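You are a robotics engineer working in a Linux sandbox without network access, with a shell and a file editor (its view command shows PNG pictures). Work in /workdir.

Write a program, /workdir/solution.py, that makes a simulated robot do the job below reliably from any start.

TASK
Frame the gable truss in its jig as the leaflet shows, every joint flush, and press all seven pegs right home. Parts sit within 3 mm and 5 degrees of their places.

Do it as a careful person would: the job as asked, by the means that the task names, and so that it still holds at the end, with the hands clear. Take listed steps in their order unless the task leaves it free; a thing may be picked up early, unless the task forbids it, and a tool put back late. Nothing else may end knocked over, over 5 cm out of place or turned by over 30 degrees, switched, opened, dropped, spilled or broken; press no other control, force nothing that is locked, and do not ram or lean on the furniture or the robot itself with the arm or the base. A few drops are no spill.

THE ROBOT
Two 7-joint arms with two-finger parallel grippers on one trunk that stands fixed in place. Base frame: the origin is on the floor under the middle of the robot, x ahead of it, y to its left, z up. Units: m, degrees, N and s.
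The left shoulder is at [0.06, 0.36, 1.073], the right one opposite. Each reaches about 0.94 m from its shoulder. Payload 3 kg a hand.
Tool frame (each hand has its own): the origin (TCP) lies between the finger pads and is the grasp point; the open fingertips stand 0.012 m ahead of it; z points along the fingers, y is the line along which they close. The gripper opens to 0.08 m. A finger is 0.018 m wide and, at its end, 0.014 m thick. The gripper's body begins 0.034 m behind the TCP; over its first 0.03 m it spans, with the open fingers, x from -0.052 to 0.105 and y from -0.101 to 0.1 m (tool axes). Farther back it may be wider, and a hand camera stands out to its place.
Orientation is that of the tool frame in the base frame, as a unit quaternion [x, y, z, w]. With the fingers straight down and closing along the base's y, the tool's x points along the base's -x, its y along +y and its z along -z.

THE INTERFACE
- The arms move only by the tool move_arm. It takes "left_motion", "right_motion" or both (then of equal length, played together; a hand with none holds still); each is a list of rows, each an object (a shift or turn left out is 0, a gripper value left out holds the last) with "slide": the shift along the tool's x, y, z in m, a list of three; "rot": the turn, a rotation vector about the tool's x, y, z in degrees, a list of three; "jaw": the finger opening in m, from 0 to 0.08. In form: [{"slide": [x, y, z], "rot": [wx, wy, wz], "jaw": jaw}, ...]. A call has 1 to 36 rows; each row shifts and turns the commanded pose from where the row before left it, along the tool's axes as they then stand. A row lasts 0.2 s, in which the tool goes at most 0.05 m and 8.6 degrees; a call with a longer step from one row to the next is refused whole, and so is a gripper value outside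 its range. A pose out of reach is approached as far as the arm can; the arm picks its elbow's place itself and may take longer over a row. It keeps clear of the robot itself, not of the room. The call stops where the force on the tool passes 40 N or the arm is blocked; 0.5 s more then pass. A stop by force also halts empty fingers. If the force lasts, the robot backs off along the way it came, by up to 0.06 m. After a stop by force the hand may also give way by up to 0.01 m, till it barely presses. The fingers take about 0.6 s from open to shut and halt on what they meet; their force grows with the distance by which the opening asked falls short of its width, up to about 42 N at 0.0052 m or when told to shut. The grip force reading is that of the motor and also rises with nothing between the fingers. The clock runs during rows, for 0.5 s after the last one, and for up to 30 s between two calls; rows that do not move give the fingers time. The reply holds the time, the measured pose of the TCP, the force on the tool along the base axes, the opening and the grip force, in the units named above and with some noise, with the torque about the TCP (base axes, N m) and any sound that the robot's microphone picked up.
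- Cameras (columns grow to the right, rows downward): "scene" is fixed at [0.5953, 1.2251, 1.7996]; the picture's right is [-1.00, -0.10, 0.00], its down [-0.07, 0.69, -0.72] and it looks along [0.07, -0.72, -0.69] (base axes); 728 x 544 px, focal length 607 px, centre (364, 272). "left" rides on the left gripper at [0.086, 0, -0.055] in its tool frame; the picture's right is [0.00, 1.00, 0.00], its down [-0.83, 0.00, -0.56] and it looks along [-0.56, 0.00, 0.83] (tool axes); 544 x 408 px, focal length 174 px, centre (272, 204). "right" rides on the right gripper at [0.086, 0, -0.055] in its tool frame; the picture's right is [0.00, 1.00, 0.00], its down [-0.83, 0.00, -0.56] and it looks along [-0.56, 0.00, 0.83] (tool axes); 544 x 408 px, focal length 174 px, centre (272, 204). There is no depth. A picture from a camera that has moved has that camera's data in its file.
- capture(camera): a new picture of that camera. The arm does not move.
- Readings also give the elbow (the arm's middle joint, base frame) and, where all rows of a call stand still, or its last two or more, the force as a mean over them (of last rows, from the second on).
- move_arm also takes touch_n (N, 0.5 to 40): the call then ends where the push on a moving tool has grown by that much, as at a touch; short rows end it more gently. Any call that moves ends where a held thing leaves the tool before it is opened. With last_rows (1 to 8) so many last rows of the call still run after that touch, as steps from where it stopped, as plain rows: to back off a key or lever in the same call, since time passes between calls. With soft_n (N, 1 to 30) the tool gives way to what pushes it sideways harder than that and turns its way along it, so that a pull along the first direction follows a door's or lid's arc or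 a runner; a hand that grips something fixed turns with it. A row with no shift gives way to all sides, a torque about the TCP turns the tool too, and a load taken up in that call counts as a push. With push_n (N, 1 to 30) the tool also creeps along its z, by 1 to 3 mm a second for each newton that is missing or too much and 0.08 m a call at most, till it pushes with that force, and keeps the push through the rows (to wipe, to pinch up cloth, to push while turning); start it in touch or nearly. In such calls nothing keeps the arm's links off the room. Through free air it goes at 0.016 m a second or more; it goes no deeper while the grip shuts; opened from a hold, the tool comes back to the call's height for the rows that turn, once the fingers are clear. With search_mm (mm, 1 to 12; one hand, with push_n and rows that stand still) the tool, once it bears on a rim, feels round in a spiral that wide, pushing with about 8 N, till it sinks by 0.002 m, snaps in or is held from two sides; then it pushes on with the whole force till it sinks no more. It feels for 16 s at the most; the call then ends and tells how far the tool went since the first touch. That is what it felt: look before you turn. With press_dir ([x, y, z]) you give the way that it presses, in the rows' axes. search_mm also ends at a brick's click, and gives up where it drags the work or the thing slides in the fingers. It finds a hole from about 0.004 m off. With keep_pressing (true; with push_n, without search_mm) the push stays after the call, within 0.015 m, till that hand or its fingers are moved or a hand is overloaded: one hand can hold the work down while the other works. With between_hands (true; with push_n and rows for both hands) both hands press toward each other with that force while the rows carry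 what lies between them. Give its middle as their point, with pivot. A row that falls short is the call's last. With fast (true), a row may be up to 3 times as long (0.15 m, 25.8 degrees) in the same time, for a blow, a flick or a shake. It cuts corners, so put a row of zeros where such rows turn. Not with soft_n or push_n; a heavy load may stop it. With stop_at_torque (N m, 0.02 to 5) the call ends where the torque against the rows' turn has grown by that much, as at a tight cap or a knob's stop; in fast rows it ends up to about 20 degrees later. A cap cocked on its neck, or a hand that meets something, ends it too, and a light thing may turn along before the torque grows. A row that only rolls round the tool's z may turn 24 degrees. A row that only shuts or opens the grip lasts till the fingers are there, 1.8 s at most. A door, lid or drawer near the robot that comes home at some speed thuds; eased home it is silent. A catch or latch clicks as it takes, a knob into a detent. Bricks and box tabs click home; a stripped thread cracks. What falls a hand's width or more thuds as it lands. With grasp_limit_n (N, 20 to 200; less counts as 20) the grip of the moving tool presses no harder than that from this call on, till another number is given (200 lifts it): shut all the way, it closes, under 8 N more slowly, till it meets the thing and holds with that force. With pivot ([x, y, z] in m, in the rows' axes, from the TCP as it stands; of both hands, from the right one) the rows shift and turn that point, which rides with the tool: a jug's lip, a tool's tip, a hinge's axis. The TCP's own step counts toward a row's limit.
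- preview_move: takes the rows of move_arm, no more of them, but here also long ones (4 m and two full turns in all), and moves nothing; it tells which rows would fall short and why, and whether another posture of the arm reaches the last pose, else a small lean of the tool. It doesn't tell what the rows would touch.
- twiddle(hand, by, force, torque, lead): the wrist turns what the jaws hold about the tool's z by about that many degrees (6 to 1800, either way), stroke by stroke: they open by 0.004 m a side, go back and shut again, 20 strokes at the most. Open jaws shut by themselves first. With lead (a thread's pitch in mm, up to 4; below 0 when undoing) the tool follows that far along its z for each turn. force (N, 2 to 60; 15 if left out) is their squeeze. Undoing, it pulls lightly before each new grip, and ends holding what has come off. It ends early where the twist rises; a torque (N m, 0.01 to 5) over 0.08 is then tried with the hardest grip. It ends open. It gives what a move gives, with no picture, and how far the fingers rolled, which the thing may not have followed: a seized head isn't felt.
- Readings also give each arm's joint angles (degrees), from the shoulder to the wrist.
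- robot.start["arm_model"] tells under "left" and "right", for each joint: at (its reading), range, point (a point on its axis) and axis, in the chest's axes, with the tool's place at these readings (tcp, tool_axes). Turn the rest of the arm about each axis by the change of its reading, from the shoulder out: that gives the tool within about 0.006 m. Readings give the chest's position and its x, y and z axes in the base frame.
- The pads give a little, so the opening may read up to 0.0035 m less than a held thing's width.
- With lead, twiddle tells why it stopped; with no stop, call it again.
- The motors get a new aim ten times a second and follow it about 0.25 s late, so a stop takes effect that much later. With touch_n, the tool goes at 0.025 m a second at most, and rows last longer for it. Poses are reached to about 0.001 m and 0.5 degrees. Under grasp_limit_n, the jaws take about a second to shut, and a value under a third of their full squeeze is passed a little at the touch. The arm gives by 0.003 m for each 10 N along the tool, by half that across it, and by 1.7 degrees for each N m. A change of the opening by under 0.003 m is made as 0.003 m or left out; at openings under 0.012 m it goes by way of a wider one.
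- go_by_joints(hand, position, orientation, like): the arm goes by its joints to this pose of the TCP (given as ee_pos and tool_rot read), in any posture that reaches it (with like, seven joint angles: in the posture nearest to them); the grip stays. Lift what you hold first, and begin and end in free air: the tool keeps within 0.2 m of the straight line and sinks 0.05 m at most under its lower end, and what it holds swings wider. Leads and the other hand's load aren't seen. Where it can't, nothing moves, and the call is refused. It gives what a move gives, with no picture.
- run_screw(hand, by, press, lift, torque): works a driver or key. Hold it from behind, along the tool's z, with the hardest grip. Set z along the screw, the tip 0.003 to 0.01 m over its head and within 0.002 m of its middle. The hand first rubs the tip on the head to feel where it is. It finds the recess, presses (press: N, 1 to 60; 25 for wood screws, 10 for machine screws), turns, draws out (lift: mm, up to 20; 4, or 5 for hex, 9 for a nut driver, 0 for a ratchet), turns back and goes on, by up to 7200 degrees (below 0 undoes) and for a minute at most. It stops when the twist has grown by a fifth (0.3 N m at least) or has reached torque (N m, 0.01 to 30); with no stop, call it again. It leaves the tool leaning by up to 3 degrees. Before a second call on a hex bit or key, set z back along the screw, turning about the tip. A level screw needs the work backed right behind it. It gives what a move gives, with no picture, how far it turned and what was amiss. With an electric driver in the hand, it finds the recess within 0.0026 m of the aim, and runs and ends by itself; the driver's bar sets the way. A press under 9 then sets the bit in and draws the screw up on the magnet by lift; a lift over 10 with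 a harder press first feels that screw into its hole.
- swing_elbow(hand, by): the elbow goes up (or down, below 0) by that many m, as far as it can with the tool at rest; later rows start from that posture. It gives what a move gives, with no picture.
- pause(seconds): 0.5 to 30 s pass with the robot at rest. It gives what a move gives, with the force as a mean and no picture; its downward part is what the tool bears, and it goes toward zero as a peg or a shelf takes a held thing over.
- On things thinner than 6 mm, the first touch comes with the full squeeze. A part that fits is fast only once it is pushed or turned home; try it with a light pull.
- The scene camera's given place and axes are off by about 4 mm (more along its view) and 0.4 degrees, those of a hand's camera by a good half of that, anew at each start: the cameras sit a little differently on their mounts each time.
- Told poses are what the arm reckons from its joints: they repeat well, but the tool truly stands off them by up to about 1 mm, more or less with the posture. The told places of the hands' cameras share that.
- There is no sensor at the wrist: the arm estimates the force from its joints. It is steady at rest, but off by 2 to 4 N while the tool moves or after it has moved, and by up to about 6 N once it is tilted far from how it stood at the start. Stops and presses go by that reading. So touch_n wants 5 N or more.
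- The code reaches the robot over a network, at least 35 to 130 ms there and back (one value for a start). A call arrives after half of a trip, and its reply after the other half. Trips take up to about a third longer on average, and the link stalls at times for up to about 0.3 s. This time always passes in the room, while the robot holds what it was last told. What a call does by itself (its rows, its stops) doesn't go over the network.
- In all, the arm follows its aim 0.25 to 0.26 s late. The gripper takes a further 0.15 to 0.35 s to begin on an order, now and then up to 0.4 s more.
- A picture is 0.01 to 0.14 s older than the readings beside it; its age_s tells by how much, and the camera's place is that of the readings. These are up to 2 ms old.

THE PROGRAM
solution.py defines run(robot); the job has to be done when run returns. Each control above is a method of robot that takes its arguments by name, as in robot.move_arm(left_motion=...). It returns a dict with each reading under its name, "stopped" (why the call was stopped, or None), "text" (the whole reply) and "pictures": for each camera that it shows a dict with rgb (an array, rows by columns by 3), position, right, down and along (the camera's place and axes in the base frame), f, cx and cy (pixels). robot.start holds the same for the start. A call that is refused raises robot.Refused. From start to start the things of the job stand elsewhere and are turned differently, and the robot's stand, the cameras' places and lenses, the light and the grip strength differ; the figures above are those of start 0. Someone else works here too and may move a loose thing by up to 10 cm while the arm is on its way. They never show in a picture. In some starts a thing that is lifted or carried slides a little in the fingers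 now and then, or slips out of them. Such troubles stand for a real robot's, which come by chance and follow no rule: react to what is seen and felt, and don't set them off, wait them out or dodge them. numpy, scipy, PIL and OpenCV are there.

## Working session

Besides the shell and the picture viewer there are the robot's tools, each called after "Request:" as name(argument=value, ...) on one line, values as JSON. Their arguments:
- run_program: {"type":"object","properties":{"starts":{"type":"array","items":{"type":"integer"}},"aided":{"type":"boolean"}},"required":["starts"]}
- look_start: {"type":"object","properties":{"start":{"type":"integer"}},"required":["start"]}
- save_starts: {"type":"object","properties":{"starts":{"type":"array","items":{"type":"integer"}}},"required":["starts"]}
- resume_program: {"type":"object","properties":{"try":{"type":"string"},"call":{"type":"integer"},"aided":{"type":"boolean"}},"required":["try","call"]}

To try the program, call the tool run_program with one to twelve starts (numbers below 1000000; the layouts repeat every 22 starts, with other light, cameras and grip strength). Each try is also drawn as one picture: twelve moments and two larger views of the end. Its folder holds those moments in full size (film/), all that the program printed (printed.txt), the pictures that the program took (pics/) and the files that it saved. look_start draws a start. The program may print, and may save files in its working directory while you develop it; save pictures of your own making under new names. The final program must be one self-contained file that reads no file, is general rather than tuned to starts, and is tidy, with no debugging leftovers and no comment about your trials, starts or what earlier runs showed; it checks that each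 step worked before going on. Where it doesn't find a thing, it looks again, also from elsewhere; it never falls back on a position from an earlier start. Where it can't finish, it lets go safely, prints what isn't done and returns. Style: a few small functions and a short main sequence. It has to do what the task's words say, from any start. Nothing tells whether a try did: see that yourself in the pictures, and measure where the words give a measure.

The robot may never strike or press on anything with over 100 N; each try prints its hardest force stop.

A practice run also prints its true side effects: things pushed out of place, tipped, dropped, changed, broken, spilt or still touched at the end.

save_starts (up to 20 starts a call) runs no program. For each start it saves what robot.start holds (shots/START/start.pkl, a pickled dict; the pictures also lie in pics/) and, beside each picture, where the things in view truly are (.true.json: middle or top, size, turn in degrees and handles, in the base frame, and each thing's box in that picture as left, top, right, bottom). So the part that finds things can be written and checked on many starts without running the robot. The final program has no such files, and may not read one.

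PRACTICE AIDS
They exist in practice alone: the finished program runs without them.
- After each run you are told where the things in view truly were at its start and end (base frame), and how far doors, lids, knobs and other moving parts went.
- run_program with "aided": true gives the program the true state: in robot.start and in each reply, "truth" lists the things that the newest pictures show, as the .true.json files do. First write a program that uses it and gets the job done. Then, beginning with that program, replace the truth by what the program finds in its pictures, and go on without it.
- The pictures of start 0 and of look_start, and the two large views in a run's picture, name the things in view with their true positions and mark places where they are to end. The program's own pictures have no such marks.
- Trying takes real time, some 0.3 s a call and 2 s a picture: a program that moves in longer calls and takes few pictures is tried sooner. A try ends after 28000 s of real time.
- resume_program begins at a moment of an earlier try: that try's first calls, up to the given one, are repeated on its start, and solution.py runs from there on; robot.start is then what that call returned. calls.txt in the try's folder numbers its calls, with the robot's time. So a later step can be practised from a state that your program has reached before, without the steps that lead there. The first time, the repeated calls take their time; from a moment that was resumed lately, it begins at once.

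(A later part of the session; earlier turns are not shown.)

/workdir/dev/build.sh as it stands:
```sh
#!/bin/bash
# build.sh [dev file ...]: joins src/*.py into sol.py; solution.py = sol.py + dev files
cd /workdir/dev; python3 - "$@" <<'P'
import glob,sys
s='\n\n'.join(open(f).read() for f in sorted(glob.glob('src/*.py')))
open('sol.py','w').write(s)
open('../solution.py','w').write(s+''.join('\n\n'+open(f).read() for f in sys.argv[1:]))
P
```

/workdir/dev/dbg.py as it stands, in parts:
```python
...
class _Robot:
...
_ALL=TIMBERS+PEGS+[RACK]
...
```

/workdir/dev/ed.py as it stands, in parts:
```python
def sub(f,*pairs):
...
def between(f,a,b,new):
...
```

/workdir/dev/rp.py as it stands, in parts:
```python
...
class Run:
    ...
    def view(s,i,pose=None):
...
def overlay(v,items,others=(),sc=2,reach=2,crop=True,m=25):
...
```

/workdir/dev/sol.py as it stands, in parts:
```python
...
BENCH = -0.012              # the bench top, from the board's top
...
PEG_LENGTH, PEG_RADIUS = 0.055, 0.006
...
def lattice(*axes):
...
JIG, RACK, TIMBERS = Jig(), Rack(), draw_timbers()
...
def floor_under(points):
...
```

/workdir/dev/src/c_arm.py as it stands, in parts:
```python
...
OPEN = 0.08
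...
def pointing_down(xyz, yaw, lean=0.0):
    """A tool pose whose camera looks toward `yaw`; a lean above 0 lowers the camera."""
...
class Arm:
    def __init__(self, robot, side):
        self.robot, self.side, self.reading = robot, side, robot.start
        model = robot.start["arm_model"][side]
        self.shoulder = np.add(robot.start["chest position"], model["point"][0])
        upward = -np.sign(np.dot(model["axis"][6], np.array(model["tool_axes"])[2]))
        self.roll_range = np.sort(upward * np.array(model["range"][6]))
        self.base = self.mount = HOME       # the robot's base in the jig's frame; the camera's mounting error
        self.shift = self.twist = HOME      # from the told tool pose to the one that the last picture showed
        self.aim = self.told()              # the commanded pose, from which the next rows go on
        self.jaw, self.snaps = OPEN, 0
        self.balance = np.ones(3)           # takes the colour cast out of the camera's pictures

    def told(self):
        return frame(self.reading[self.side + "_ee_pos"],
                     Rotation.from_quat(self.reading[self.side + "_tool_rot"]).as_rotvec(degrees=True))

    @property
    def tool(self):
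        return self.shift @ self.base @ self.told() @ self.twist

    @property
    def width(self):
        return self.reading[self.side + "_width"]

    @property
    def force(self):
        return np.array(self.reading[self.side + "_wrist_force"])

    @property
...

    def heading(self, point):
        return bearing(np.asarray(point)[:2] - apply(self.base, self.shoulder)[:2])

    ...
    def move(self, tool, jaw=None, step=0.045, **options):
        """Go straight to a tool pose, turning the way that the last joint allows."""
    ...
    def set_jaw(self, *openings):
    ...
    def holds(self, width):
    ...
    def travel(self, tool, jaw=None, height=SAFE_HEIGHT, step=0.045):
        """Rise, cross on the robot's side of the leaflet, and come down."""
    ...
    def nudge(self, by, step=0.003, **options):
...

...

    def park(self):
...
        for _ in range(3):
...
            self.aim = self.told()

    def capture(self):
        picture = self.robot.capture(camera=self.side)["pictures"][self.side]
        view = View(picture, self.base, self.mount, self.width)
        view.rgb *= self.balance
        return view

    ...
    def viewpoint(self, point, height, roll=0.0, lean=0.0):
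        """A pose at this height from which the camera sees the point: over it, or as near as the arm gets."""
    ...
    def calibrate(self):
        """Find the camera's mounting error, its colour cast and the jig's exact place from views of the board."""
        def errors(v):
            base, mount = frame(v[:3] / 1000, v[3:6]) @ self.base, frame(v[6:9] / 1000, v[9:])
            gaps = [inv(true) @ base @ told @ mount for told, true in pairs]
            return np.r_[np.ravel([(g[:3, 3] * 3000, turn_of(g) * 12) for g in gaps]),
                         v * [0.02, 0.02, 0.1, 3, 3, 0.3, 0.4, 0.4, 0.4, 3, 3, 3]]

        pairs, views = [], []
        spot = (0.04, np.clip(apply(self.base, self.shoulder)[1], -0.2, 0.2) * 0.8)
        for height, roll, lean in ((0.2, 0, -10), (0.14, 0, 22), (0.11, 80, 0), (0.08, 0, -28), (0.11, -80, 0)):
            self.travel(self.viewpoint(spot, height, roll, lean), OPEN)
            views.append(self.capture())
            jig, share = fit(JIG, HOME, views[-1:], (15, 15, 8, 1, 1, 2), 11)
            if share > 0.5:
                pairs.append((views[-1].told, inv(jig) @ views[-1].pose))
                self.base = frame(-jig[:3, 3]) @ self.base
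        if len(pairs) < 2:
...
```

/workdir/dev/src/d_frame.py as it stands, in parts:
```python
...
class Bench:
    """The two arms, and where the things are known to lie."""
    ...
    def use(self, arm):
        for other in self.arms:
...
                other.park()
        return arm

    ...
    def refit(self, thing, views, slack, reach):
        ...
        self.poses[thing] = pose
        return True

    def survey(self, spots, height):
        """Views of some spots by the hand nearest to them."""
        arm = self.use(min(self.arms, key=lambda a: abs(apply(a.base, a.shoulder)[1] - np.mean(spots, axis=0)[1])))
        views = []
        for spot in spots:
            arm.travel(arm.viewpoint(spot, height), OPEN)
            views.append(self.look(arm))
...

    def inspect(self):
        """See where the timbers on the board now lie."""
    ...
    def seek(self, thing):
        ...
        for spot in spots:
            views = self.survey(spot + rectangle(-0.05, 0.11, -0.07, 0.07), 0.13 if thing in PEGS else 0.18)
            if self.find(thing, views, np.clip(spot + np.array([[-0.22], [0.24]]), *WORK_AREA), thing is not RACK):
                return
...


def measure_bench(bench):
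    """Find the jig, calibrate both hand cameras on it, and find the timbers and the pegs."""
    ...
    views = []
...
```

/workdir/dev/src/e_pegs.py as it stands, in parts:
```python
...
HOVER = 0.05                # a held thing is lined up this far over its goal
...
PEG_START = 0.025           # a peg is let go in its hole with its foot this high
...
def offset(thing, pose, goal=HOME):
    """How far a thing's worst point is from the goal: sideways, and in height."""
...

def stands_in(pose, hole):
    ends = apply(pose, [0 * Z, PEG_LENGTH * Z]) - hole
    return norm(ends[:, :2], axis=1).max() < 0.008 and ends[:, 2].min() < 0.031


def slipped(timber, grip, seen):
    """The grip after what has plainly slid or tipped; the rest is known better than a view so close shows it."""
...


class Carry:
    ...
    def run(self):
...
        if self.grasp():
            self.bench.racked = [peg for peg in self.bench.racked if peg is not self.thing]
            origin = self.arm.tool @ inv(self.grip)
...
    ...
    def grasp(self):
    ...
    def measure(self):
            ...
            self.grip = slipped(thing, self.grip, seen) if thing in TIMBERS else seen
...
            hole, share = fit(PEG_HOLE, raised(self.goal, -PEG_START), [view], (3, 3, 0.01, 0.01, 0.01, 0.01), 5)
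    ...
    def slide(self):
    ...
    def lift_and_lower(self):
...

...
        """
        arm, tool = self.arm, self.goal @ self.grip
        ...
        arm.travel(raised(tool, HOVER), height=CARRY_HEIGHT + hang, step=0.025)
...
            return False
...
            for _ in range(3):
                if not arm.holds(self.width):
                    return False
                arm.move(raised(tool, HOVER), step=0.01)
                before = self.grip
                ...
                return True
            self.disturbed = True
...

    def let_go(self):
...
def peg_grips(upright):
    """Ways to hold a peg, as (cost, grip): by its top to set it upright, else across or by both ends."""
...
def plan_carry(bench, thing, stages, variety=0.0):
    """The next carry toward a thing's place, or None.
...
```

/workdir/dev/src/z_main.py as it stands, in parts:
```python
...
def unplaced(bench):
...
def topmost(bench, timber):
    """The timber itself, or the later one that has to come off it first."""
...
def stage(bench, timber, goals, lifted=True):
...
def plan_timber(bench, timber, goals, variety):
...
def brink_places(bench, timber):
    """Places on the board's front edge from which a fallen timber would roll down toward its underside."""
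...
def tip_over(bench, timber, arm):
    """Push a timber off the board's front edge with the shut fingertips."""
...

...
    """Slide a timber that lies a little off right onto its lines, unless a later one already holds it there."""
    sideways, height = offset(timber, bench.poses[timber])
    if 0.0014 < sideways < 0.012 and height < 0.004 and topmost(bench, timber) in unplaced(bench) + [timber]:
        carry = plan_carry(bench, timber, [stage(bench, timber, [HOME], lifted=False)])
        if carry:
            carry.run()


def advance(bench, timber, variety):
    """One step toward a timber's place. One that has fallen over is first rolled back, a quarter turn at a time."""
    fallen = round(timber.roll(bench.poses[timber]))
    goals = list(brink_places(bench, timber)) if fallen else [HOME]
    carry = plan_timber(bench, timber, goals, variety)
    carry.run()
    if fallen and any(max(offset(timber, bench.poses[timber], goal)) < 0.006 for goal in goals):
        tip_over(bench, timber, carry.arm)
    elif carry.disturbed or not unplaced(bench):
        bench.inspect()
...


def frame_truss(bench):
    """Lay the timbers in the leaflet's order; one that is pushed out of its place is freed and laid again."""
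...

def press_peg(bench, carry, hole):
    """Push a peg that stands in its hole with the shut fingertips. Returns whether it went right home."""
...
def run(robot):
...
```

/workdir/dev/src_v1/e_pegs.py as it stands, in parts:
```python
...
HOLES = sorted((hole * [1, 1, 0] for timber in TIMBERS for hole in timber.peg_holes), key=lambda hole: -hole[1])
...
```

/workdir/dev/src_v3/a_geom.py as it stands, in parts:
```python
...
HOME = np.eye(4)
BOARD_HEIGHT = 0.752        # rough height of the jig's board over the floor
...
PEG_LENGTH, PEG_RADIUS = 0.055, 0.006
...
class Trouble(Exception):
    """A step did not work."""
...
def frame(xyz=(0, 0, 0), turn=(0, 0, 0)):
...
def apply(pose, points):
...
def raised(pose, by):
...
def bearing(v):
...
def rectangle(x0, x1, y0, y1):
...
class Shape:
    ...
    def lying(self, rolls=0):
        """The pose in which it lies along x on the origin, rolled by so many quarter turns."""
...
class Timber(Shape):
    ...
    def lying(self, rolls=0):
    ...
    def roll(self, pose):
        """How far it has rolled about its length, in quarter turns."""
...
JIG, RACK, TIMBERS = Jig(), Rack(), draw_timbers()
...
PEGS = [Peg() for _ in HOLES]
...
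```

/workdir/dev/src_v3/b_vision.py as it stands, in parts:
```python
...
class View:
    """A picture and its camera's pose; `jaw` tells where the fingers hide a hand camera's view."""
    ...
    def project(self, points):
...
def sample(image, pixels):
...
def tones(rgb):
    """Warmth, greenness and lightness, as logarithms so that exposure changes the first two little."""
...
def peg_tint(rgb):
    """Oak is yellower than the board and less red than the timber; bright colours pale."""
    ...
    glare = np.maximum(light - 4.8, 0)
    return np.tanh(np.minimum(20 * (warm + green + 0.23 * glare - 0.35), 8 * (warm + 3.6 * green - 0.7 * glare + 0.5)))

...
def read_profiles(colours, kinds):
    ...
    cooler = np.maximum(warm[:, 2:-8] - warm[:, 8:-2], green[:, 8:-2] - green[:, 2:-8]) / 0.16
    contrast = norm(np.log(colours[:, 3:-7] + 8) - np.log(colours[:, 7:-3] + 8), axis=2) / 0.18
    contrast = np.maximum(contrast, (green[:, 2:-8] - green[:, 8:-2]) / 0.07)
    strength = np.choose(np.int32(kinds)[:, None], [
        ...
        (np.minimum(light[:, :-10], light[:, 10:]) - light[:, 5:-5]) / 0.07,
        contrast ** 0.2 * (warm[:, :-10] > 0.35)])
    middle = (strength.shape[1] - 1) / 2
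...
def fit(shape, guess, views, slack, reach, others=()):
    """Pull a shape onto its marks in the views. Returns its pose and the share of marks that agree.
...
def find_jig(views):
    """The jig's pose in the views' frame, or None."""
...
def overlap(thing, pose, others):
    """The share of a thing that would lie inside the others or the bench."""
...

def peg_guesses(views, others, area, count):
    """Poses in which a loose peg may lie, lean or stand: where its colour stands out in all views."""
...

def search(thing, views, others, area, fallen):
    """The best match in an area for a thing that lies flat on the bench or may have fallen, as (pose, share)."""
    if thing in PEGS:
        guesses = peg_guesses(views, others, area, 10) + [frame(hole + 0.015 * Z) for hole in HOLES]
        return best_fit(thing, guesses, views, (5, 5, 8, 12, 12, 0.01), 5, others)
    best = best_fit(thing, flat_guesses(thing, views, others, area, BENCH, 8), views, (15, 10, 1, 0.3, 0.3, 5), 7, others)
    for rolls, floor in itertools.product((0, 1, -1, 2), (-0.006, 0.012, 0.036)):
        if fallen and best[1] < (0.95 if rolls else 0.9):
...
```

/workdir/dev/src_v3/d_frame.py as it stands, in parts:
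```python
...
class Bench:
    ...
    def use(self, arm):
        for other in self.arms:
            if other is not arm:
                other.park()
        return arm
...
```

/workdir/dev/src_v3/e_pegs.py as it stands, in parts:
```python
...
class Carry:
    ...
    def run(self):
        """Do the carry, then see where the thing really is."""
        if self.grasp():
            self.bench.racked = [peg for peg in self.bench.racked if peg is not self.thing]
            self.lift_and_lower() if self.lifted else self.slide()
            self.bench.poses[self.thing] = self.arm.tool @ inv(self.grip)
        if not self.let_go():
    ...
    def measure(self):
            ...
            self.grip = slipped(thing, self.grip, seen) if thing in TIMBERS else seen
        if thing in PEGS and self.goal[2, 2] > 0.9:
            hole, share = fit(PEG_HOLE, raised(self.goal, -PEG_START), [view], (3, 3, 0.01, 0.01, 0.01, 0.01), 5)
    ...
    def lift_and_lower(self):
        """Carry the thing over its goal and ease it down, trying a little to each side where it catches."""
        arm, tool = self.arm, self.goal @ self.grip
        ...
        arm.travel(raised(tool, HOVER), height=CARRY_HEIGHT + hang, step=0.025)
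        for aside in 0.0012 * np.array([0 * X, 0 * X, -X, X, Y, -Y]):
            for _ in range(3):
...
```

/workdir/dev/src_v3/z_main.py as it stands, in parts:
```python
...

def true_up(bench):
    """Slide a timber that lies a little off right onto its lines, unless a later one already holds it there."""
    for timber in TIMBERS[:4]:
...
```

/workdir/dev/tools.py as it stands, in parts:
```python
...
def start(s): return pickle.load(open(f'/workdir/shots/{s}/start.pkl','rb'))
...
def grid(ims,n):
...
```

```bash
cd /workdir/dev; rm -rf src_v3; cp -r src src_v3; python3 - <<'P'
from ed import *
f='src/c_arm.py'
sub(f,'''    def heading(self, point):''','''    @property
    def winding(self):
        """How far the upper arm has wound about itself. This grows as the arm works, and ends at a joint's stop."""
        return abs(self.reading[self.side + "_joint angles"][2])

    def heading(self, point):''')
between(f,'    def park(self):','    def capture(self):','''    def is_at(self, tool):
        return norm((tool - self.tool)[:3, 3]) < 0.015

    def park(self):
        """Draw back to the robot's side, and there unwind the arm."""
        way = np.array([0.44, 0.55 * self.shoulder[1], -0.08])
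        told = pointing_down(self.shoulder + way, bearing(way))
        for _ in range(3):
            if not self.is_at(self.base @ told):
                self.travel(self.base @ told, OPEN)
        if self.winding > 15 or not self.is_at(self.base @ told):
            self.reading = self.robot.go_by_joints(hand=self.side, position=told[:3, 3].tolist(),
                                                   orientation=Rotation.from_matrix(told[:3, :3]).as_quat().tolist(),
                                                   like=[float(bearing(way)), -5, 0, 138, 0, 47, 0])
            self.aim = self.told()

''')
f='src/d_frame.py'
sub(f,'''            if other is not arm:
                other.park()''','''            if other is not arm or arm.winding > 40:
                other.park()''')
f='src/e_pegs.py'
sub(f,'''            self.lift_and_lower() if self.lifted else self.slide()
''','''            origin = self.bench.poses[self.thing] = self.arm.tool @ inv(self.grip)
            if not self.lifted:
                self.slide()
            elif not self.lift_and_lower() and self.arm.holds(self.width):
                self.goal = origin
                self.lift_and_lower()
''','''"""Do the carry, then see where the thing really is."""''','''"""Do the carry, or take the thing back if it cannot be left at its goal. Then see where it really is."""''',
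'''if thing in PEGS and self.goal[2, 2] > 0.9:''','''if thing in PEGS and any(stands_in(self.goal, hole) for hole in HOLES):''',
'''        """Carry the thing over its goal and ease it down, trying a little to each side where it catches."""''','''        """Ease the thing down onto its goal, trying a little to each side where it catches.

        Returns whether it can be let go there.
        """''',
'''        for aside in 0.0012 * np.array([0 * X, 0 * X, -X, X, Y, -Y]):''','''        if not arm.is_at(raised(tool, HOVER)):
            return False
        for aside in (0.002 if self.thing in PEGS else 0.0012) * np.array([0 * X, 0 * X, -X, X, Y, -Y]):''',
'''                if not arm.holds(self.width):
                    return
''','''                if not arm.holds(self.width):
                    return False
''','''                return
            self.disturbed = True
''','''                return True
            self.disturbed = True
        return self.thing in TIMBERS
''','''def slipped(''','''def stands_in(pose, hole):
    ends = apply(pose, [0 * Z, PEG_LENGTH * Z]) - hole
    return norm(ends[:, :2], axis=1).max() < 0.008 and ends[:, 2].min() < 0.031


def slipped(''','origin = self.bench.poses[self.thing] = self.arm','origin = self.arm')
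f='src/z_main.py'
between(f,'def stands_in','def press_peg','')
between(f,'def advance(','def frame_truss','''def true_up(bench, timber):
    """Slide a timber that lies a little off right onto its lines, unless a later one already holds it there."""
    sideways, height = offset(timber, bench.poses[timber])
    if 0.0014 < sideways < 0.012 and height < 0.004 and topmost(bench, timber) in unplaced(bench) + [timber]:
        carry = plan_carry(bench, timber, [stage(bench, timber, [HOME], lifted=False)])
        if carry:
            carry.run()


def advance(bench, timber, variety):
    """One step toward a timber's place. One that has fallen over is first rolled back, a quarter turn at a time."""
    fallen = round(timber.roll(bench.poses[timber]))
    goals = list(brink_places(bench, timber)) if fallen else [HOME]
    carry = plan_timber(bench, timber, goals, variety)
    carry.run()
    if fallen and any(max(offset(timber, bench.poses[timber], goal)) < 0.006 for goal in goals):
        tip_over(bench, timber, carry.arm)
    elif carry.disturbed or not unplaced(bench):
        bench.inspect()
    for lower in TIMBERS[:4]:
        if lower is timber or carry.disturbed:
            true_up(bench, lower)


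''')
sub(f,'''        true_up(bench)
''','')
P
cat ed.py; sed -n '/def is_at/,/def capture/p' src/c_arm.py | tail -4; sed -n '/def frame_truss/,/def press_peg/p' src/z_main.py; cat ex4.py; cat rp.py
```

```text
def sub(f,*pairs):
    f='/workdir/dev/'+f; s=open(f).read()
    for a,b in zip(pairs[::2],pairs[1::2]):
        assert s.count(a)==1,(s.count(a),a)
        s=s.replace(a,b)
    open(f,'w').write(s)
def between(f,a,b,new):
    f='/workdir/dev/'+f; s=open(f).read(); i=s.index(a); j=s.index(b,i+1) if b else len(s)
    open(f,'w').write(s[:i]+new+s[j:])
                                                   like=[float(bearing(way)), -5, 0, 138, 0, 47, 0])
            self.aim = self.told()

    def capture(self):
def frame_truss(bench):
    """Lay the timbers in the leaflet's order; one that is pushed out of its place is freed and laid again."""
    tries = Counter()
    while unplaced(bench):
        timber = unplaced(bench)[0]
        tries[timber] += 1
        if tries[timber] > TRIES:
            raise Trouble("the %s would not go into its place" % timber.name)
        advance(bench, timber, max(0, tries[timber] - 2))


def press_peg(bench, carry, hole):
def _run(robot):
    np.set_printoptions(precision=2)
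    b=Bench(robot); measure_bench(b); t=unplaced(b)[0]; print(t.name)
    c=plan_carry(b,t,[([HOME],timber_grips(t,True),True)]); arm=c.arm
    assert c.grasp()
    arm.move(raised(arm.tool,.025),step=.008); tool=c.grip
    arm.travel(raised(tool,HOVER),height=.1,step=.025)
    R=t.centre[:3,:3]
    def err(goal):
        return np.r_[((arm.tool-goal)[:3,3]@R)[:2]*1000,turn_of(arm.tool@inv(goal))[2]]
    for da,dc in [(0,0),(0,0),(1,0),(-1,0),(2,0),(-2,0),(0,1),(0,-1),(1,1),(1,-1),(-1,1),(-1,-1),(3,0),(-3,0),(0,2),(0,-2),(2,1),(2,-1),(-2,1),(-2,-1),(0,0)]:
        for _ in range(3):
            arm.move(raised(tool,HOVER),step=.01); before=c.grip; c.measure(); tool=frame(R@[da/1000,dc/1000,0])@c.grip
            if max(offset(t, inv(c.grip), inv(before))) < 0.006: break
        entry=raised(tool,.025)
        arm.move(entry,step=.005); es=[err(entry)]
        for i in range(3):
            arm.move(entry@inv(arm.tool)@arm.shift@arm.base@arm.aim@arm.twist); es.append(err(entry))
        arm.nudge(-.006*Z); es.append(err(entry))
        arm.nudge(-.024*Z,touch_n=10)
        print(da,dc,'g %.1f'%((inv(t.centre)@c.grip)[0,3]*1000),es[0],es[1],es[3],es[4],round((arm.tool-tool)[2,3]*1000,1))
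        arm.nudge(.03*Z,step=.006)
# replay helpers
import pickle,glob,cv2,numpy as np
from PIL import Image
import sol
from sol import *
from tools import grid
np.set_printoptions(precision=1,suppress=True,linewidth=180)
def shape(n): return {**{t.name:t for t in TIMBERS},'Jig':JIG,'peg':Peg(),'stub':PEGS[0],'peg block':RACK,'hole':PEG_HOLE}[n]
class Run:
    def __init__(s,name):
        a=str(name).split('.'); s.dir=glob.glob('/workdir/runs/%03d_start%s'%(int(a[0]),(a+['*'])[1]))[0]
        s.fits,s.views,s.arms=pickle.load(open(s.dir+'/fits.pkl','rb'))[:3]
        s.poses={}; s.snap=pickle.load(open(s.dir+'/fits.pkl','rb'))[-1]
        fs=sorted((f for f in glob.glob(s.dir+'/pics/*.png') if '/000_' not in f),key=lambda f:int(f.split('/')[-1].split('_')[0]))
        ids=sorted(i for i in s.views if i>0); s.files=dict(zip(ids[::-1],fs[::-1]))
        for f in s.fits:
            for i,p in f[2]:
                s.poses[i]=inv(f[6])@p if f[0]=='Jig' else p
    def view(s,i,pose=None):
        f=s.files[i]; pic,jaw=s.views[i]
        pic=dict(pic,rgb=np.array(Image.open(f).convert('RGB')))
        b,m,*w=s.arms['right' in f] if 'scene' not in f else (s.arms[0][0],HOME)
        v=View(pic,b,m,jaw); v.id=i; v.rgb*=w[0] if w else 1
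        if pose is not None: v.pose=pose
        elif i in s.poses: v.pose=s.poses[i]
        return v
    def refit(s,k):
        n,g,vs,slack,reach,oth,p=s.fits[k]
        return shape(n),g,[s.view(i,q) for i,q in vs],slack,reach,[(shape(o),q) for o,q in oth],p
def overlay(v,items,others=(),sc=2,reach=2,crop=True,m=25):
    im=cv2.resize(np.uint8(np.clip(v.rgb[:,:,::-1],0,255)),None,fx=sc,fy=sc,interpolation=cv2.INTER_CUBIC); allp=[]
    for sh,pose in items:
        pts,pix,nrm,found,kinds=match(v,sh,pose,reach,others)
        if not len(pts): continue
        q=v.project(apply(pose,pts)); allp.append(q)
        for a,b,f in zip(q,pix,found):
            c=(0,255,0) if f and norm(a-b)<1.3 else (0,0,255) if not f else (255,0,255)
            cv2.circle(im,tuple(np.int32((a+.5)*sc)),1,c,-1)
    if crop and allp:
        q=np.vstack(allp); lo=np.maximum(0,np.int32((q.min(0)-m)*sc)); hi=np.int32((q.max(0)+m)*sc); im=im[lo[1]:hi[1],lo[0]:hi[0]].copy()
    cv2.putText(im,str(v.id),(3,14),0,.5,(255,255,255),2); cv2.putText(im,str(v.id),(3,14),0,.5,(0,0,0),1)
    return im
def showfits(run,ks,out='/tmp/o.png',sc=2,n=3,guess=False):
    ims=[]
    for k in ks:
        sh,g,vs,slack,reach,oth,p=run.refit(k); q,share=fit(sh,g,vs,slack,reach,oth)
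        print(k,getattr(sh,'name',''),'%.2f'%share,(q@sh.centre-sh.centre)[:3,3]*1000,turn_of(q))
        ims+=[overlay(v,[(sh,g if guess else q)],oth,sc) for v in vs]
    cv2.imwrite(out,grid(ims,n))
if __name__=='__main__':
    import sys
    showfits(Run(sys.argv[1]),[int(a) for a in sys.argv[2:]])
```

```bash
cd /workdir/dev; python3 - <<'P'
from ed import *
f='src/c_arm.py'
sub(f,'''        self.base = self.mount = HOME       # the robot's base in the jig's frame; the camera's mounting error
''','''        self.base = frame((-0.6, 0, -BOARD_HEIGHT))     # the robot's base in the jig's frame, rough until it is seen
        self.mount = HOME                   # the camera's mounting error
''')
f='src/d_frame.py'
between(f,'def measure_bench','    views = []\n    for arm in bench.arms:\n        arm.base','''def locate_jig(bench):
    """The jig's pose in the robot's frame, from the first pictures or else with the arms drawn back."""
    pictures = bench.robot.start["pictures"]
    for _ in range(2):
        jig = find_jig([View(picture, jaw=None if name == "scene" else OPEN) for name, picture in pictures.items()])
        if jig is not None:
            return frame(jig[:3, 3], bearing(jig[:3, 0]) * Z)
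        for arm in bench.arms:
            arm.park()
        pictures = {name: bench.robot.capture(camera=name)["pictures"][name] for name in pictures}
    raise Trouble("the jig is not in sight")


def measure_bench(bench):
    """Find the jig, calibrate both hand cameras on it, and find the timbers and the pegs."""
''')
sub(f,'''    views = []
    for arm in bench.arms:
        arm.base = inv(frame(jig[:3, 3], bearing(jig[:3, 0]) * Z))
''','''    jig, views = locate_jig(bench), []
    for arm in bench.arms:
        arm.base = inv(jig)
''','''    def survey(self, spots, height):
        """Views of some spots by the hand nearest to them."""''','''    def survey(self, spots, height, rolls=(0,)):
        """Views of some spots by the hand nearest to them; rolling the hand shows them from other sides."""''',
'''        for spot in spots:
            arm.travel(arm.viewpoint(spot, height), OPEN)''','''        for spot, roll in itertools.product(spots, rolls):
            arm.travel(arm.viewpoint(spot, height, roll), OPEN)''',
'''            views = self.survey(spot + rectangle(-0.05, 0.11, -0.07, 0.07), 0.13 if thing in PEGS else 0.18)
''','''            if thing in PEGS:
                views = self.survey([spot], 0.12, rolls=(180, 90, 0, -90))
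            else:
                views = self.survey(spot + rectangle(-0.05, 0.11, -0.07, 0.07), 0.18)
''')
P
for r in 15 21 8 13; do grep -B3 frame_truss /workdir/runs/022_start$r/log.txt | grep -o "\[[0-9]*, [0-9]*, [0-9]*\]" | tail -1; done
cat > ex7.py <<'P'
def _run(robot):
    b=Bench(robot); measure_bench(b); rng=np.random.default_rng(int(b.arms[0].base[0,3]*-1e5)); out=[]
    for a in b.arms: a.park()
    for peg,spot in zip(PEGS,[(0,-.08),(.06,-.12),(.09,-.17),(.12,-.28),(0,-.26),(0,-.42),None]):
        c=plan_carry(b,peg,[([frame(HOLES[-1]+PEG_START*Z)],peg_grips(True),True)]); arm=c.arm
        if not c.grasp(): print('no grasp'); c.let_go(); continue
        b.racked.remove(peg); b.poses.pop(peg)
        arm.move(raised(arm.tool,.07),step=.008)
        if spot is not None:
            t=c.goal@c.grip; t[:3,3]=(*(spot+rng.normal(size=2)*.006),.115); arm.travel(t,step=.025)
        else: arm.nudge((.006,.004,0))
        arm.set_jaw(.03); spot=arm.tool[:2,3]; views=[]; tr=[]
        for roll in (180,90,0,-90):
            views+=b.survey([spot],.12,[roll]); tr.append(_Robot.truth)
        out.append((spot,[v.id for v in views],tr,{_ALL.index(t):p for t,p in b.poses.items()}))
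    _pk.dump(out,open('drops.pkl','wb'))
P
python3 mkres.py 22.15 182 >/dev/null; grep -n -B12 frame_truss /workdir/runs/022_start15/log.txt | cut -c1-60 | head -3
```

```text
[181, 183, 185]
[168, 170, 172]
[176, 178, 180]
[159, 161, 163]
238-   fit#101 refit tie beam [181, 183, 185] 0.92 d [-0.1  
239-   fit#102 refit tie beam [181, 183, 185] 0.92 d [ 0.2 -
240-   fit#103 refit king post [181, 183, 185] 1.00 d [-0.4 
```

```bash
cd /workdir/dev; python3 mkres.py 22.15 185; ./build.sh dbg.py res.py ex7.py
```

```text
/workdir/runs/022_start15 185
```

Request:
resume_program(try="022_start15", call=185, aided=true)

```text
start 15: the program ran to its end; ended at 794 s after 166 calls; force stops 0; side effects: none; picture: runs/025_start15/film.png
truly, at the start (base frame, m): tie beam middle [0.511, 0.262, 0.759], turned -90.0 degrees; king post middle [0.708, 0.828, 0.759], turned -141.0 degrees; left strut middle [0.495, 0.819, 0.759], turned 110.0 degrees; right strut middle [0.503, -0.333, 0.759], turned -90.0 degrees; left rafter middle [0.78, 0.659, 0.759], turned -2.0 degrees; right rafter middle [0.797, -0.214, 0.759], turned 2.0 degrees; oak peg middle [0.572, -0.283, 0.775], turned -97.0 degrees; oak peg middle [0.614, -0.289, 0.775], turned -97.0 degrees; oak peg middle [0.657, -0.294, 0.775], turned -97.0 degrees; oak peg middle [0.699, -0.3, 0.775], turned -97.0 degrees; oak peg middle [0.566, -0.325, 0.775], turned -97.0 degrees; oak peg middle [0.609, -0.331, 0.775], turned -97.0 degrees; oak peg middle [0.651, -0.336, 0.775], turned -97.0 degrees; peg block middle [0.633, -0.312, 0.754], turned -97.0 degrees
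truly, at the end (base frame, m): tie beam middle [0.644, 0.249, 0.771], turned -90.0 degrees; king post middle [0.731, 0.25, 0.771], turned 0.0 degrees; left strut middle [0.729, 0.308, 0.771], turned -127.0 degrees; right strut middle [0.729, 0.191, 0.771], turned -53.0 degrees; left rafter middle [0.716, 0.413, 0.771], turned -53.0 degrees; right rafter middle [0.717, 0.087, 0.771], turned -127.0 degrees; oak peg middle [0.696, 0.1, 0.758], turned -37.0 degrees; oak peg middle [0.811, -0.015, 0.758], turned -82.0 degrees; oak peg middle [0.684, -0.164, 0.746], turned -60.0 degrees; oak peg middle [0.68, -0.341, 0.774], turned -27.0 degrees; oak peg middle [0.65, 0.169, 0.817], turned -66.0 degrees; oak peg middle [0.782, 0.049, 0.758], turned -117.0 degrees; peg block middle [0.633, -0.312, 0.754], turned -97.0 degrees
real s 415
```

```bash
cd /workdir/dev; python3 mkres.py 22.21 172; ./build.sh dbg.py res.py ex7.py
```

```text
/workdir/runs/022_start21 172
```

Request:
resume_program(try="022_start21", call=172, aided=true)

```text
start 21: the program ran to its end; ended at 811 s after 162 calls; force stops 0; side effects: none; picture: runs/026_start21/film.png
truly, at the start (base frame, m): tie beam middle [0.495, 0.249, 0.759], turned -88.0 degrees; king post middle [0.764, 0.789, 0.759], turned -1.0 degrees; left strut middle [0.524, 0.718, 0.759], turned -66.0 degrees; right strut middle [0.473, -0.176, 0.759], turned -89.0 degrees; left rafter middle [0.897, 0.669, 0.759], turned 2.0 degrees; right rafter middle [0.813, -0.18, 0.759], turned -5.0 degrees; oak peg middle [0.611, -0.264, 0.775], turned -98.0 degrees; oak peg middle [0.654, -0.27, 0.775], turned -98.0 degrees; oak peg middle [0.697, -0.276, 0.775], turned -98.0 degrees; oak peg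 middle [0.739, -0.282, 0.775], turned -98.0 degrees; oak peg middle [0.606, -0.306, 0.775], turned -98.0 degrees; oak peg middle [0.648, -0.312, 0.775], turned -98.0 degrees; oak peg middle [0.691, -0.318, 0.775], turned -98.0 degrees; peg block middle [0.672, -0.294, 0.754], turned -98.0 degrees
truly, at the end (base frame, m): tie beam middle [0.644, 0.25, 0.771], turned -90.0 degrees; king post middle [0.731, 0.25, 0.771], turned 0.0 degrees; right strut middle [0.729, 0.191, 0.771], turned -53.0 degrees; left rafter middle [0.717, 0.413, 0.771], turned -53.0 degrees; right rafter middle [0.717, 0.087, 0.771], turned -127.0 degrees; oak peg middle [0.698, 0.126, 0.779], turned -68.0 degrees; oak peg middle [0.742, -0.069, 0.758], turned -48.0 degrees; oak peg middle [0.612, -0.159, 0.746], turned -116.0 degrees; oak peg middle [0.716, -0.301, 0.774], turned -47.0 degrees; oak peg middle [0.587, -0.013, 0.758], turned -85.0 degrees; oak peg middle [0.721, 0.08, 0.817], turned -70.0 degrees; oak peg middle [0.654, -0.013, 0.818], turned -79.0 degrees; peg block middle [0.672, -0.294, 0.754], turned -98.0 degrees
real s 429
```

```bash
cd /workdir/dev; cat > t30.py <<'P'
# offline search of dropped pegs
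from rp import *
import sys,sol,time
ALL=TIMBERS+PEGS+[RACK]
def cases(n):
    r=Run(n); seen=[]; base=r.arms[1][0]; prev=[]
    for k,(spot,ids,tr,S) in enumerate(pickle.load(open(r.dir+'/drops.pkl','rb'))):
        items=[d for t in tr for d in (t if isinstance(t,list) else sum(t.values(),[])) if d['name']=='oak peg']
        known=[apply(p,.0275*Z) for i,p in S.items() if ALL[i] in PEGS]+seen
        new=[d for d in items if min([norm(apply(base,d['centre'])-q) for q in known])>.01]
        c=apply(base,new[0]['centre']) if new else None
        oth=[(ALL[i],p) for i,p in S.items()]+prev
        yield r,k,spot,[r.view(i) for i in ids],oth,c
        if new:
            seen.append(c); up=min(abs(c[2]-z) for z in (.0275,.0655,.0155+.028))<.004 or abs(c[2]-.045)<.005
            prev=prev+[(PEGS[k],frame(c-.0275*Z) if up else frame(c-.006*Z,new[0]['yaw']*Z)@PEGS[0].lying())]
if __name__=='__main__':
  ims=[]
  for n in sys.argv[1:]:
    for r,k,spot,vs,oth,c in cases(n):
        t0=time.time(); p,s=search(PEGS[k],vs,oth,spot+np.array([[-.22],[.24]]),True)
        print(n,k,'true',None if c is None else c*1000,'%.2f'%s,p is not None and (apply(p,.0275*Z)*1000,'tilt %d yaw %d'%(np.degrees(np.arccos(abs(p[2,2]))),bearing(p[:,2])),'ov %.2f'%overlap(PEGS[0],p,oth)),'%.0fs'%(time.time()-t0))
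        if c is not None:
          for v in vs:
            q=np.int32(v.project(c)); im=overlay(v,[(PEGS[0],p)] if p is not None else [],oth,2,crop=False); im=cv2.copyMakeBorder(im,400,400,400,400,0)
            q=np.clip(q,-100,[600,460]); ims.append(im[400+2*q[1]-70:400+2*q[1]+70,400+2*q[0]-70:400+2*q[0]+70])
  cv2.imwrite('/tmp/o.png',grid(ims,8))
P
python3 -c "
import pickle; d=pickle.load(open('/workdir/runs/025_start15/drops.pkl','rb')); t=d[1][2][0]; print(type(t), str(t)[:200]); print([x for x in (t if isinstance(t,list) else sum(t.values(),[])) if 'peg' in str(x)][:2])"; python3 t30.py 25 26
```

```text
<class 'list'> [{'name': 'tie beam', 'centre': [0.644, 0.249, 0.771], 'size': [0.67, 0.038, 0.038], 'yaw': -90.0, 'tilt': 0, 'foot_top_z': [0.752, 0.79]}, {'name': 'king post', 'centre': [0.731, 0.25, 0.771], 'size'
[{'name': 'oak peg', 'centre': [0.696, 0.1, 0.758], 'size': [0.012, 0.012, 0.055], 'yaw': -37.0, 'tilt': 90, 'foot_top_z': [0.752, 0.764]}, {'name': 'oak peg', 'centre': [0.614, -0.289, 0.775], 'size': [0.012, 0.012, 0.055], 'yaw': -97.0, 'tilt': 0, 'foot_top_z': [0.748, 0.803]}]
25 0 true [  6.4 -81.   65. ] 0.91 (array([  6.4, -80.5,  64.3]), 'tilt 0 yaw -27', 'ov 0.00') 1s
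25 1 true [  52.3 -149.9    4.9] 0.55 (array([  55.7, -142.7,   21. ]), 'tilt 23 yaw 28', 'ov 0.17') 1s
25 2 true [ 138.2 -201.1    4.9] 0.92 (array([ 137.8, -201.1,    5.7]), 'tilt 88 yaw 152', 'ov 0.00') 1s
25 3 true [ 167.  -265.2    4.8] 0.48 (array([ 136.9, -201.7,    5.4]), 'tilt 83 yaw 146', 'ov 0.33') 1s
25 4 true [  94.9 -291.     4.6] 0.55 (array([ 136.7, -202. ,    5.2]), 'tilt 85 yaw 155', 'ov 0.25') 1s
25 5 true [  39.7 -413.9   -7.7] 0.65 (array([112.1, -98.4,  44.9]), 'tilt 20 yaw -33', 'ov 0.33') 1s
25 6 true [  35.2 -590.9   19.9] 0.81 (array([  35.5, -590.7,   21.3]), 'tilt 89 yaw 61', 'ov 0.00') 1s
26 0 true [ -58.8 -263.     2.6] 0.63 (array([ -57. , -261.8,    6.1]), 'tilt 86 yaw 7', 'ov 0.00') 1s
26 1 true [  52.6 -124.3   23.5] 0.94 (array([  53.5, -124.4,   26.6]), 'tilt 0 yaw 110', 'ov 0.00') 1s
26 2 true [  75.6 -170.4   62.4] 0.93 (array([  77.1, -170.6,   64.8]), 'tilt 0 yaw -20', 'ov 0.00') 1s
26 3 true [  96.  -319.4    2.2] 0.80 (array([  98.1, -319.5,    6.1]), 'tilt 89 yaw 39', 'ov 0.00') 1s
26 4 true [   8.3 -263.2   62.4] 0.93 (array([   9.4, -263. ,   64.8]), 'tilt 0 yaw 113', 'ov 0.00') 1s
26 5 true [ -34.3 -409.    -9.6] 0.51 (array([ -32.4, -408. ,   -3. ]), 'tilt 89 yaw 153', 'ov 0.00') 1s
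26 6 true [  69.4 -551.4   18. ] 0.84 (array([  71.3, -551. ,   21.4]), 'tilt 89 yaw 43', 'ov 0.00') 1s
```

View /tmp/o.png

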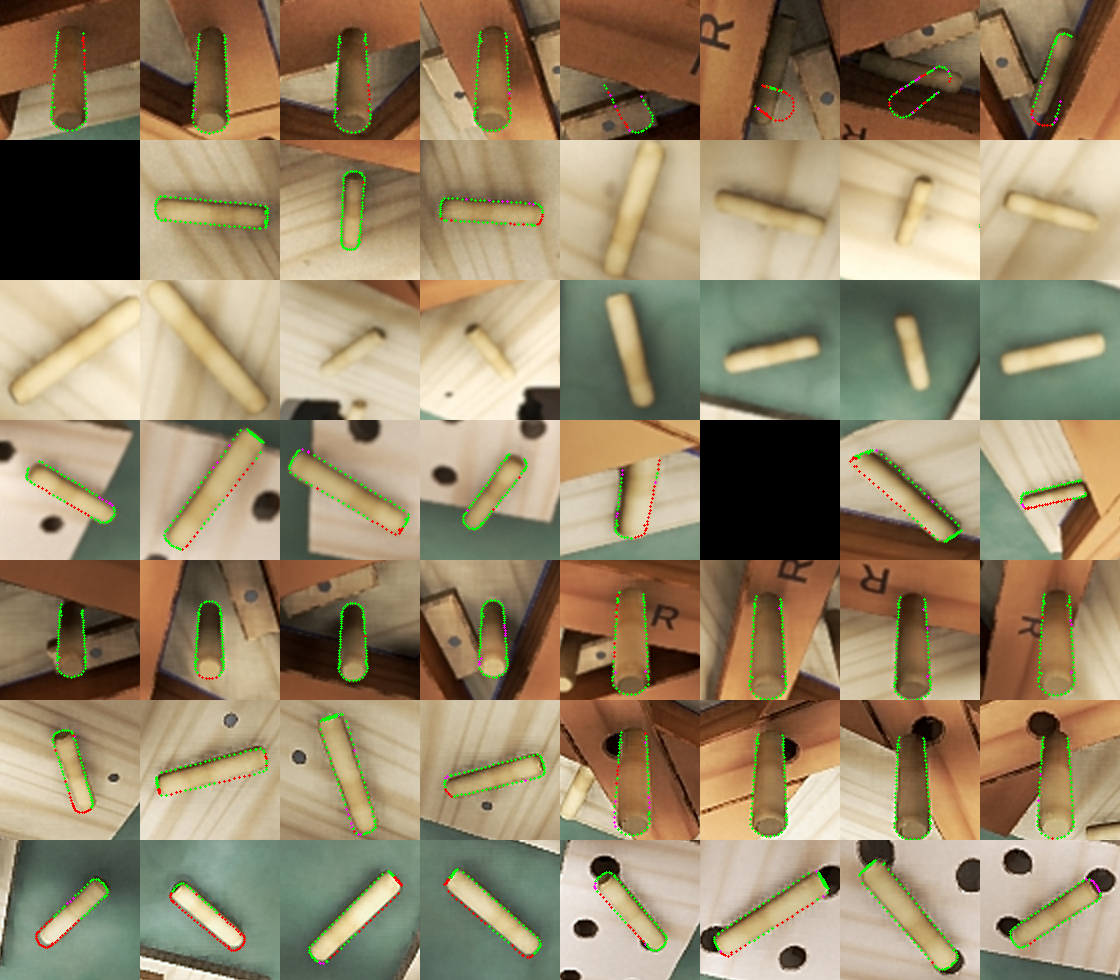

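```bash
cd /workdir/dev; cat > t31.py <<'P'
from t30 import *
np.set_printoptions(precision=2)
for n in sys.argv[1:]:
    for r,k,spot,vs,oth,c in cases(n):
        if c[2]>.024: continue
        c=c+[0,0,.001] if n=='25' else c+[.002,0,.003]
        o=[]
        for v in vs:
            q=v.project(c[None])
            if not sample(v.free,q)[0]: continue
            im=cv2.GaussianBlur(v.rgb,(0,0),1); p=sample(im,q)[0]
            ring=np.median(sample(im,v.project(c+np.array([[np.cos(a),np.sin(a),0] for a in np.arange(0,6.28,.2)])*.016)),0)
            f=lambda p:'%.2f %+.2f %.1f'%tones(p)
            o.append(f(p)+' / '+f(ring))
        print(n,k,' | '.join(o))
P
python3 t31.py 25 26; cat t26.py | head -40
```

```text
25 1 0.94 -0.49 4.7 / 0.87 -0.44 4.6 | 0.55 -0.19 4.3 / 0.59 -0.22 4.7 | 0.55 -0.19 4.4 / 0.60 -0.21 4.1 | 0.59 -0.23 4.7 / 0.50 -0.20 4.5
25 2 0.59 -0.17 5.2 / 0.45 -0.15 5.1 | 0.68 -0.22 5.1 / 0.48 -0.17 5.0 | 0.61 -0.17 5.1 / 0.51 -0.16 5.1
25 3 0.40 -0.11 5.4 / 0.35 -0.11 5.3 | 0.58 -0.16 5.2 / 0.42 -0.13 5.2 | 0.51 -0.13 5.4 / 0.31 -0.10 5.4 | 0.44 -0.11 5.4 / 0.33 -0.10 5.3
25 4 0.36 -0.09 5.5 / 0.25 -0.07 5.4 | 0.46 -0.12 5.4 / 0.36 -0.11 5.3 | 0.32 -0.08 5.4 / 0.25 -0.07 5.3 | 0.35 -0.09 5.5 / 0.28 -0.09 5.4
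25 5 0.51 -0.13 5.3 / 0.02 +0.14 4.6 | 0.46 -0.12 5.3 / 0.02 +0.14 5.0 | 0.45 -0.11 5.4 / 0.03 +0.16 4.8 | 0.32 -0.08 5.4 / 0.02 +0.17 4.9
25 6 0.57 -0.16 5.3 / 0.27 -0.10 5.3 | 0.48 -0.12 5.3 / 0.33 -0.11 5.3 | 0.54 -0.15 5.2 / 0.32 -0.11 5.2 | 0.64 -0.20 5.1 / 0.36 -0.14 5.2
26 0 0.46 -0.12 5.3 / 0.28 -0.07 5.3 | 0.49 -0.14 5.2 / 0.32 -0.09 5.2 | 0.50 -0.15 5.2 / 0.30 -0.09 5.3
26 1 0.78 -0.32 4.0 / 0.53 -0.22 4.7 | 0.54 -0.20 4.5 / 0.43 -0.18 4.9 | 0.59 -0.23 4.5 / 0.42 -0.15 4.2 | 0.67 -0.28 4.8 / 0.37 -0.14 4.7
26 3 0.56 -0.16 5.3 / 0.42 -0.12 5.2 | 0.51 -0.14 5.3 / 0.29 -0.09 5.3 | 0.41 -0.10 5.3 / 0.36 -0.12 5.2 | 0.58 -0.18 5.2 / 0.40 -0.12 5.2
26 5 0.40 -0.10 5.3 / -0.02 +0.14 4.9 | 0.32 -0.08 5.5 / -0.01 +0.15 5.1 | 0.34 -0.08 5.5 / -0.04 +0.19 4.9 | 0.35 -0.09 5.4 / -0.04 +0.17 4.8
26 6 0.45 -0.11 5.3 / 0.17 -0.08 5.3 | 0.48 -0.13 5.3 / 0.23 -0.08 5.3 | 0.43 -0.11 5.3 / 0.24 -0.10 5.3 | 0.59 -0.18 5.2 / 0.27 -0.11 5.2
from rp import *
import sys,sol
sol.YEL=.07
T=[];F=[]
def tint(v,P):
    c=sample(v.rgb,v.project(apply(P,lattice([0],[0],np.linspace(.028,.052,8)) if P[2,2]>0 else lattice([0],[0],np.linspace(.003,.027,8)))))
    return peg_tint(c).mean()
for n in sys.argv[1:]:
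    r=Run(n)
    for k,f in enumerate(r.fits):
        if f[0]=='peg' and f[3][:3]==(2,2,5):
            sh,g,vs,slack,reach,oth,p=r.refit(k); q,s=fit(sh,g,vs,slack,reach,oth); T.append((s,tint(vs[0],q),min(apply(q,[0*Z,.055*Z])[:,2])*1000))
            for d in (.035*Y,-.035*Y,.045*X,-.045*X):
                q,s=fit(sh,frame(d)@g,vs,slack,reach,oth); F.append((s,tint(vs[0],q)))
np.set_printoptions(precision=2)
T=np.array(T);F=np.array(F)
print(np.percentile(T,[0,5,25,50,100],axis=0).T); print(F[F[:,0]>.5].T)
```

```bash
cd /workdir/dev; python3 - <<'P'
from ed import *
f='src/b_vision.py'
sub(f,'''    return np.tanh(np.minimum(20 * (warm + green + 0.23 * glare - 0.35), 8 * (warm + 3.6 * green - 0.7 * glare + 0.5)))''',
'''    return np.tanh(np.minimum(8 * (warm + green + 0.23 * glare - 0.35), 5 * (warm + 3.6 * green - 0.4 * glare + 0.42)))''',
'''    contrast = norm(np.log(colours[:, 3:-7] + 8) - np.log(colours[:, 7:-3] + 8), axis=2) / 0.18
    contrast = np.maximum(contrast, (green''','''    glare = np.clip(2 * (light[:, :-10] - 5), 0, 1)
    contrast = norm(np.log(colours[:, 3:-7] + 8) - np.log(colours[:, 7:-3] + 8), axis=2) / (0.18 - 0.13 * glare)
    contrast = np.maximum(contrast, (green''',
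'''(warm[:, :-10] > 0.35)''','''(warm[:, :-10] > 0.35 - 0.1 * glare)''')
between(f,'def peg_guesses','def search','''def ground(spots, others):
    """The points over these spots on which a peg would come to rest."""
    column = np.c_[spots, np.zeros(len(spots))] + np.arange(BENCH - 0.001, 0.04, 0.002)[:, None, None] * Z
    solid = np.any([column[..., 2] < floor_under(column)] + [
        other.holds(apply(inv(pose), column)) for other, pose in others + [(JIG, HOME)]], axis=0)
    return np.c_[spots, np.where(solid, column[..., 2], -1).max(0) + 0.001]


def peg_guesses(views, others, area, count):
    """Poses in which a loose peg may lie, lean or stand: where its colour stands out in the views."""
    def tint_at(points):
        return np.mean([sample(tinted, view.project(points)) for view, tinted in zip(views, tints)], axis=(0, 2))

    tints = [np.float32(peg_tint(cv2.GaussianBlur(view.rgb, (0, 0), 0.7)) * view.free) for view in views]
    feet = ground(lattice(*map(np.arange, *area, (0.004, 0.004))), others)
    rod, rated = lattice([0], [0], np.linspace(0.006, 0.049, 4)), []
    for pitch, yaw in [(90, 0), *itertools.product((0, 15, 40, 65), range(0, 360, 12))]:
        turn = frame(PEG_RADIUS * np.cos(np.radians(pitch)) * Z, yaw * Z) @ frame(turn=(90 - pitch) * Y)
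        inside, left, right, ends = (tint_at(feet[:, None] + apply(turn, points))
                                     for points in (rod, rod + 0.01 * Y, rod - 0.01 * Y, [-0.007 * Z, 0.062 * Z]))
        score = inside - 0.6 * np.maximum(left, right) - 0.3 * ends
        rated += [(score[i], frame(feet[i]) @ turn) for i in np.argsort(-score)[:40]]
    chosen = []
    for _, pose in sorted(rated, key=lambda r: -r[0]):
        if len(chosen) < count and all(norm(apply(pose - other, PEG_LENGTH / 2 * Z)) > 0.01 for other in chosen):
            chosen += [pose] * bool(overlap(PEGS[0], pose, others) < 0.3)
    return chosen


''')
P
./build.sh; cat > t32.py <<'P'
from t30 import *
for n in sys.argv[1:]:
    for r,k,spot,vs,oth,c in cases(n):
        t0=time.time(); G=peg_guesses(vs,oth,spot+np.array([[-.22],[.24]]),30); t1=time.time()
        F=[fit(PEGS[0],g,vs,(5,5,4,12,12,.01),5,oth) for g in G]
        d=[norm(apply(p,.0275*Z)-c) for p,s in F]
        print(n,k,'true',[(i,round(F[i][1]*100),round(d[i]*1000)) for i in range(len(G)) if d[i]<.008][:3],'false',[(i,round(F[i][1]*100),round(d[i]*1000),round(overlap(PEGS[0],F[i][0],oth)*100)) for i in sorted(range(len(G)),key=lambda i:-F[i][1]) if d[i]>=.008][:2],'%.0f+%.0fs'%(t1-t0,time.time()-t1))
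P
python3 t32.py 25 26; python3 -c "
from sol import *; print(PEGS[0].core*1000)"
```

```text
25 0 true [(1, 92, 1)] false [(15, 52, 121, 83), (5, 50, 9, 0)] 6+1s
25 1 true [(1, 92, 1), (5, 67, 5)] false [(15, 74, 179, 8), (25, 72, 99, 50)] 6+2s
25 2 true [(0, 94, 1), (2, 79, 4)] false [(1, 84, 101, 17), (27, 68, 199, 50)] 6+2s
25 3 true [(1, 82, 3), (2, 68, 2)] false [(18, 90, 217, 58), (0, 77, 68, 42)] 5+2s
25 4 true [(0, 67, 3), (2, 47, 6)] false [(21, 71, 147, 17), (1, 69, 99, 50)] 5+1s
25 5 true [(0, 90, 3), (1, 85, 4)] false [(26, 79, 193, 50), (8, 65, 132, 33)] 6+1s
25 6 true [(0, 93, 2), (1, 89, 2)] false [(2, 80, 179, 17), (6, 65, 179, 21)] 6+1s
26 0 true [(0, 73, 6), (1, 78, 3)] false [(4, 68, 9, 25), (2, 65, 10, 0)] 5+1s
26 1 true [(3, 93, 3)] false [(0, 83, 176, 8), (4, 71, 179, 17)] 5+1s
26 2 true [(9, 94, 3)] false [(2, 76, 168, 8), (5, 65, 173, 8)] 5+1s
26 3 true [(0, 91, 4), (2, 52, 8)] false [(19, 79, 190, 17), (21, 68, 221, 29)] 6+2s
26 4 true [(12, 54, 4)] false [(0, 89, 120, 8), (4, 78, 118, 8)] 6+1s
26 5 true [(0, 71, 6), (1, 71, 6)] false [(24, 95, 190, 50), (6, 68, 160, 50)] 5+1s
26 6 true [(0, 93, 4), (3, 67, 8)] false [(2, 76, 9, 17), (1, 72, 233, 75)] 5+1s
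[[-2.  -2.   4.5]
 [-2.  -2.  14. ]
 [-2.  -2.  23.5]
 [-2.  -2.  33. ]
 [-2.  -2.  42.5]
 [-2.  -2.  52. ]
 [-2.   4.   4.5]
 [-2.   4.  14. ]
 [-2.   4.  23.5]
 [-2.   4.  33. ]
 [-2.   4.  42.5]
 [-2.   4.  52. ]
 [ 4.  -2.   4.5]
 [ 4.  -2.  14. ]
 [ 4.  -2.  23.5]
 [ 4.  -2.  33. ]
 [ 4.  -2.  42.5]
 [ 4.  -2.  52. ]
 [ 4.   4.   4.5]
 [ 4.   4.  14. ]
 [ 4.   4.  23.5]
 [ 4.   4.  33. ]
 [ 4.   4.  42.5]
 [ 4.   4.  52. ]]
```

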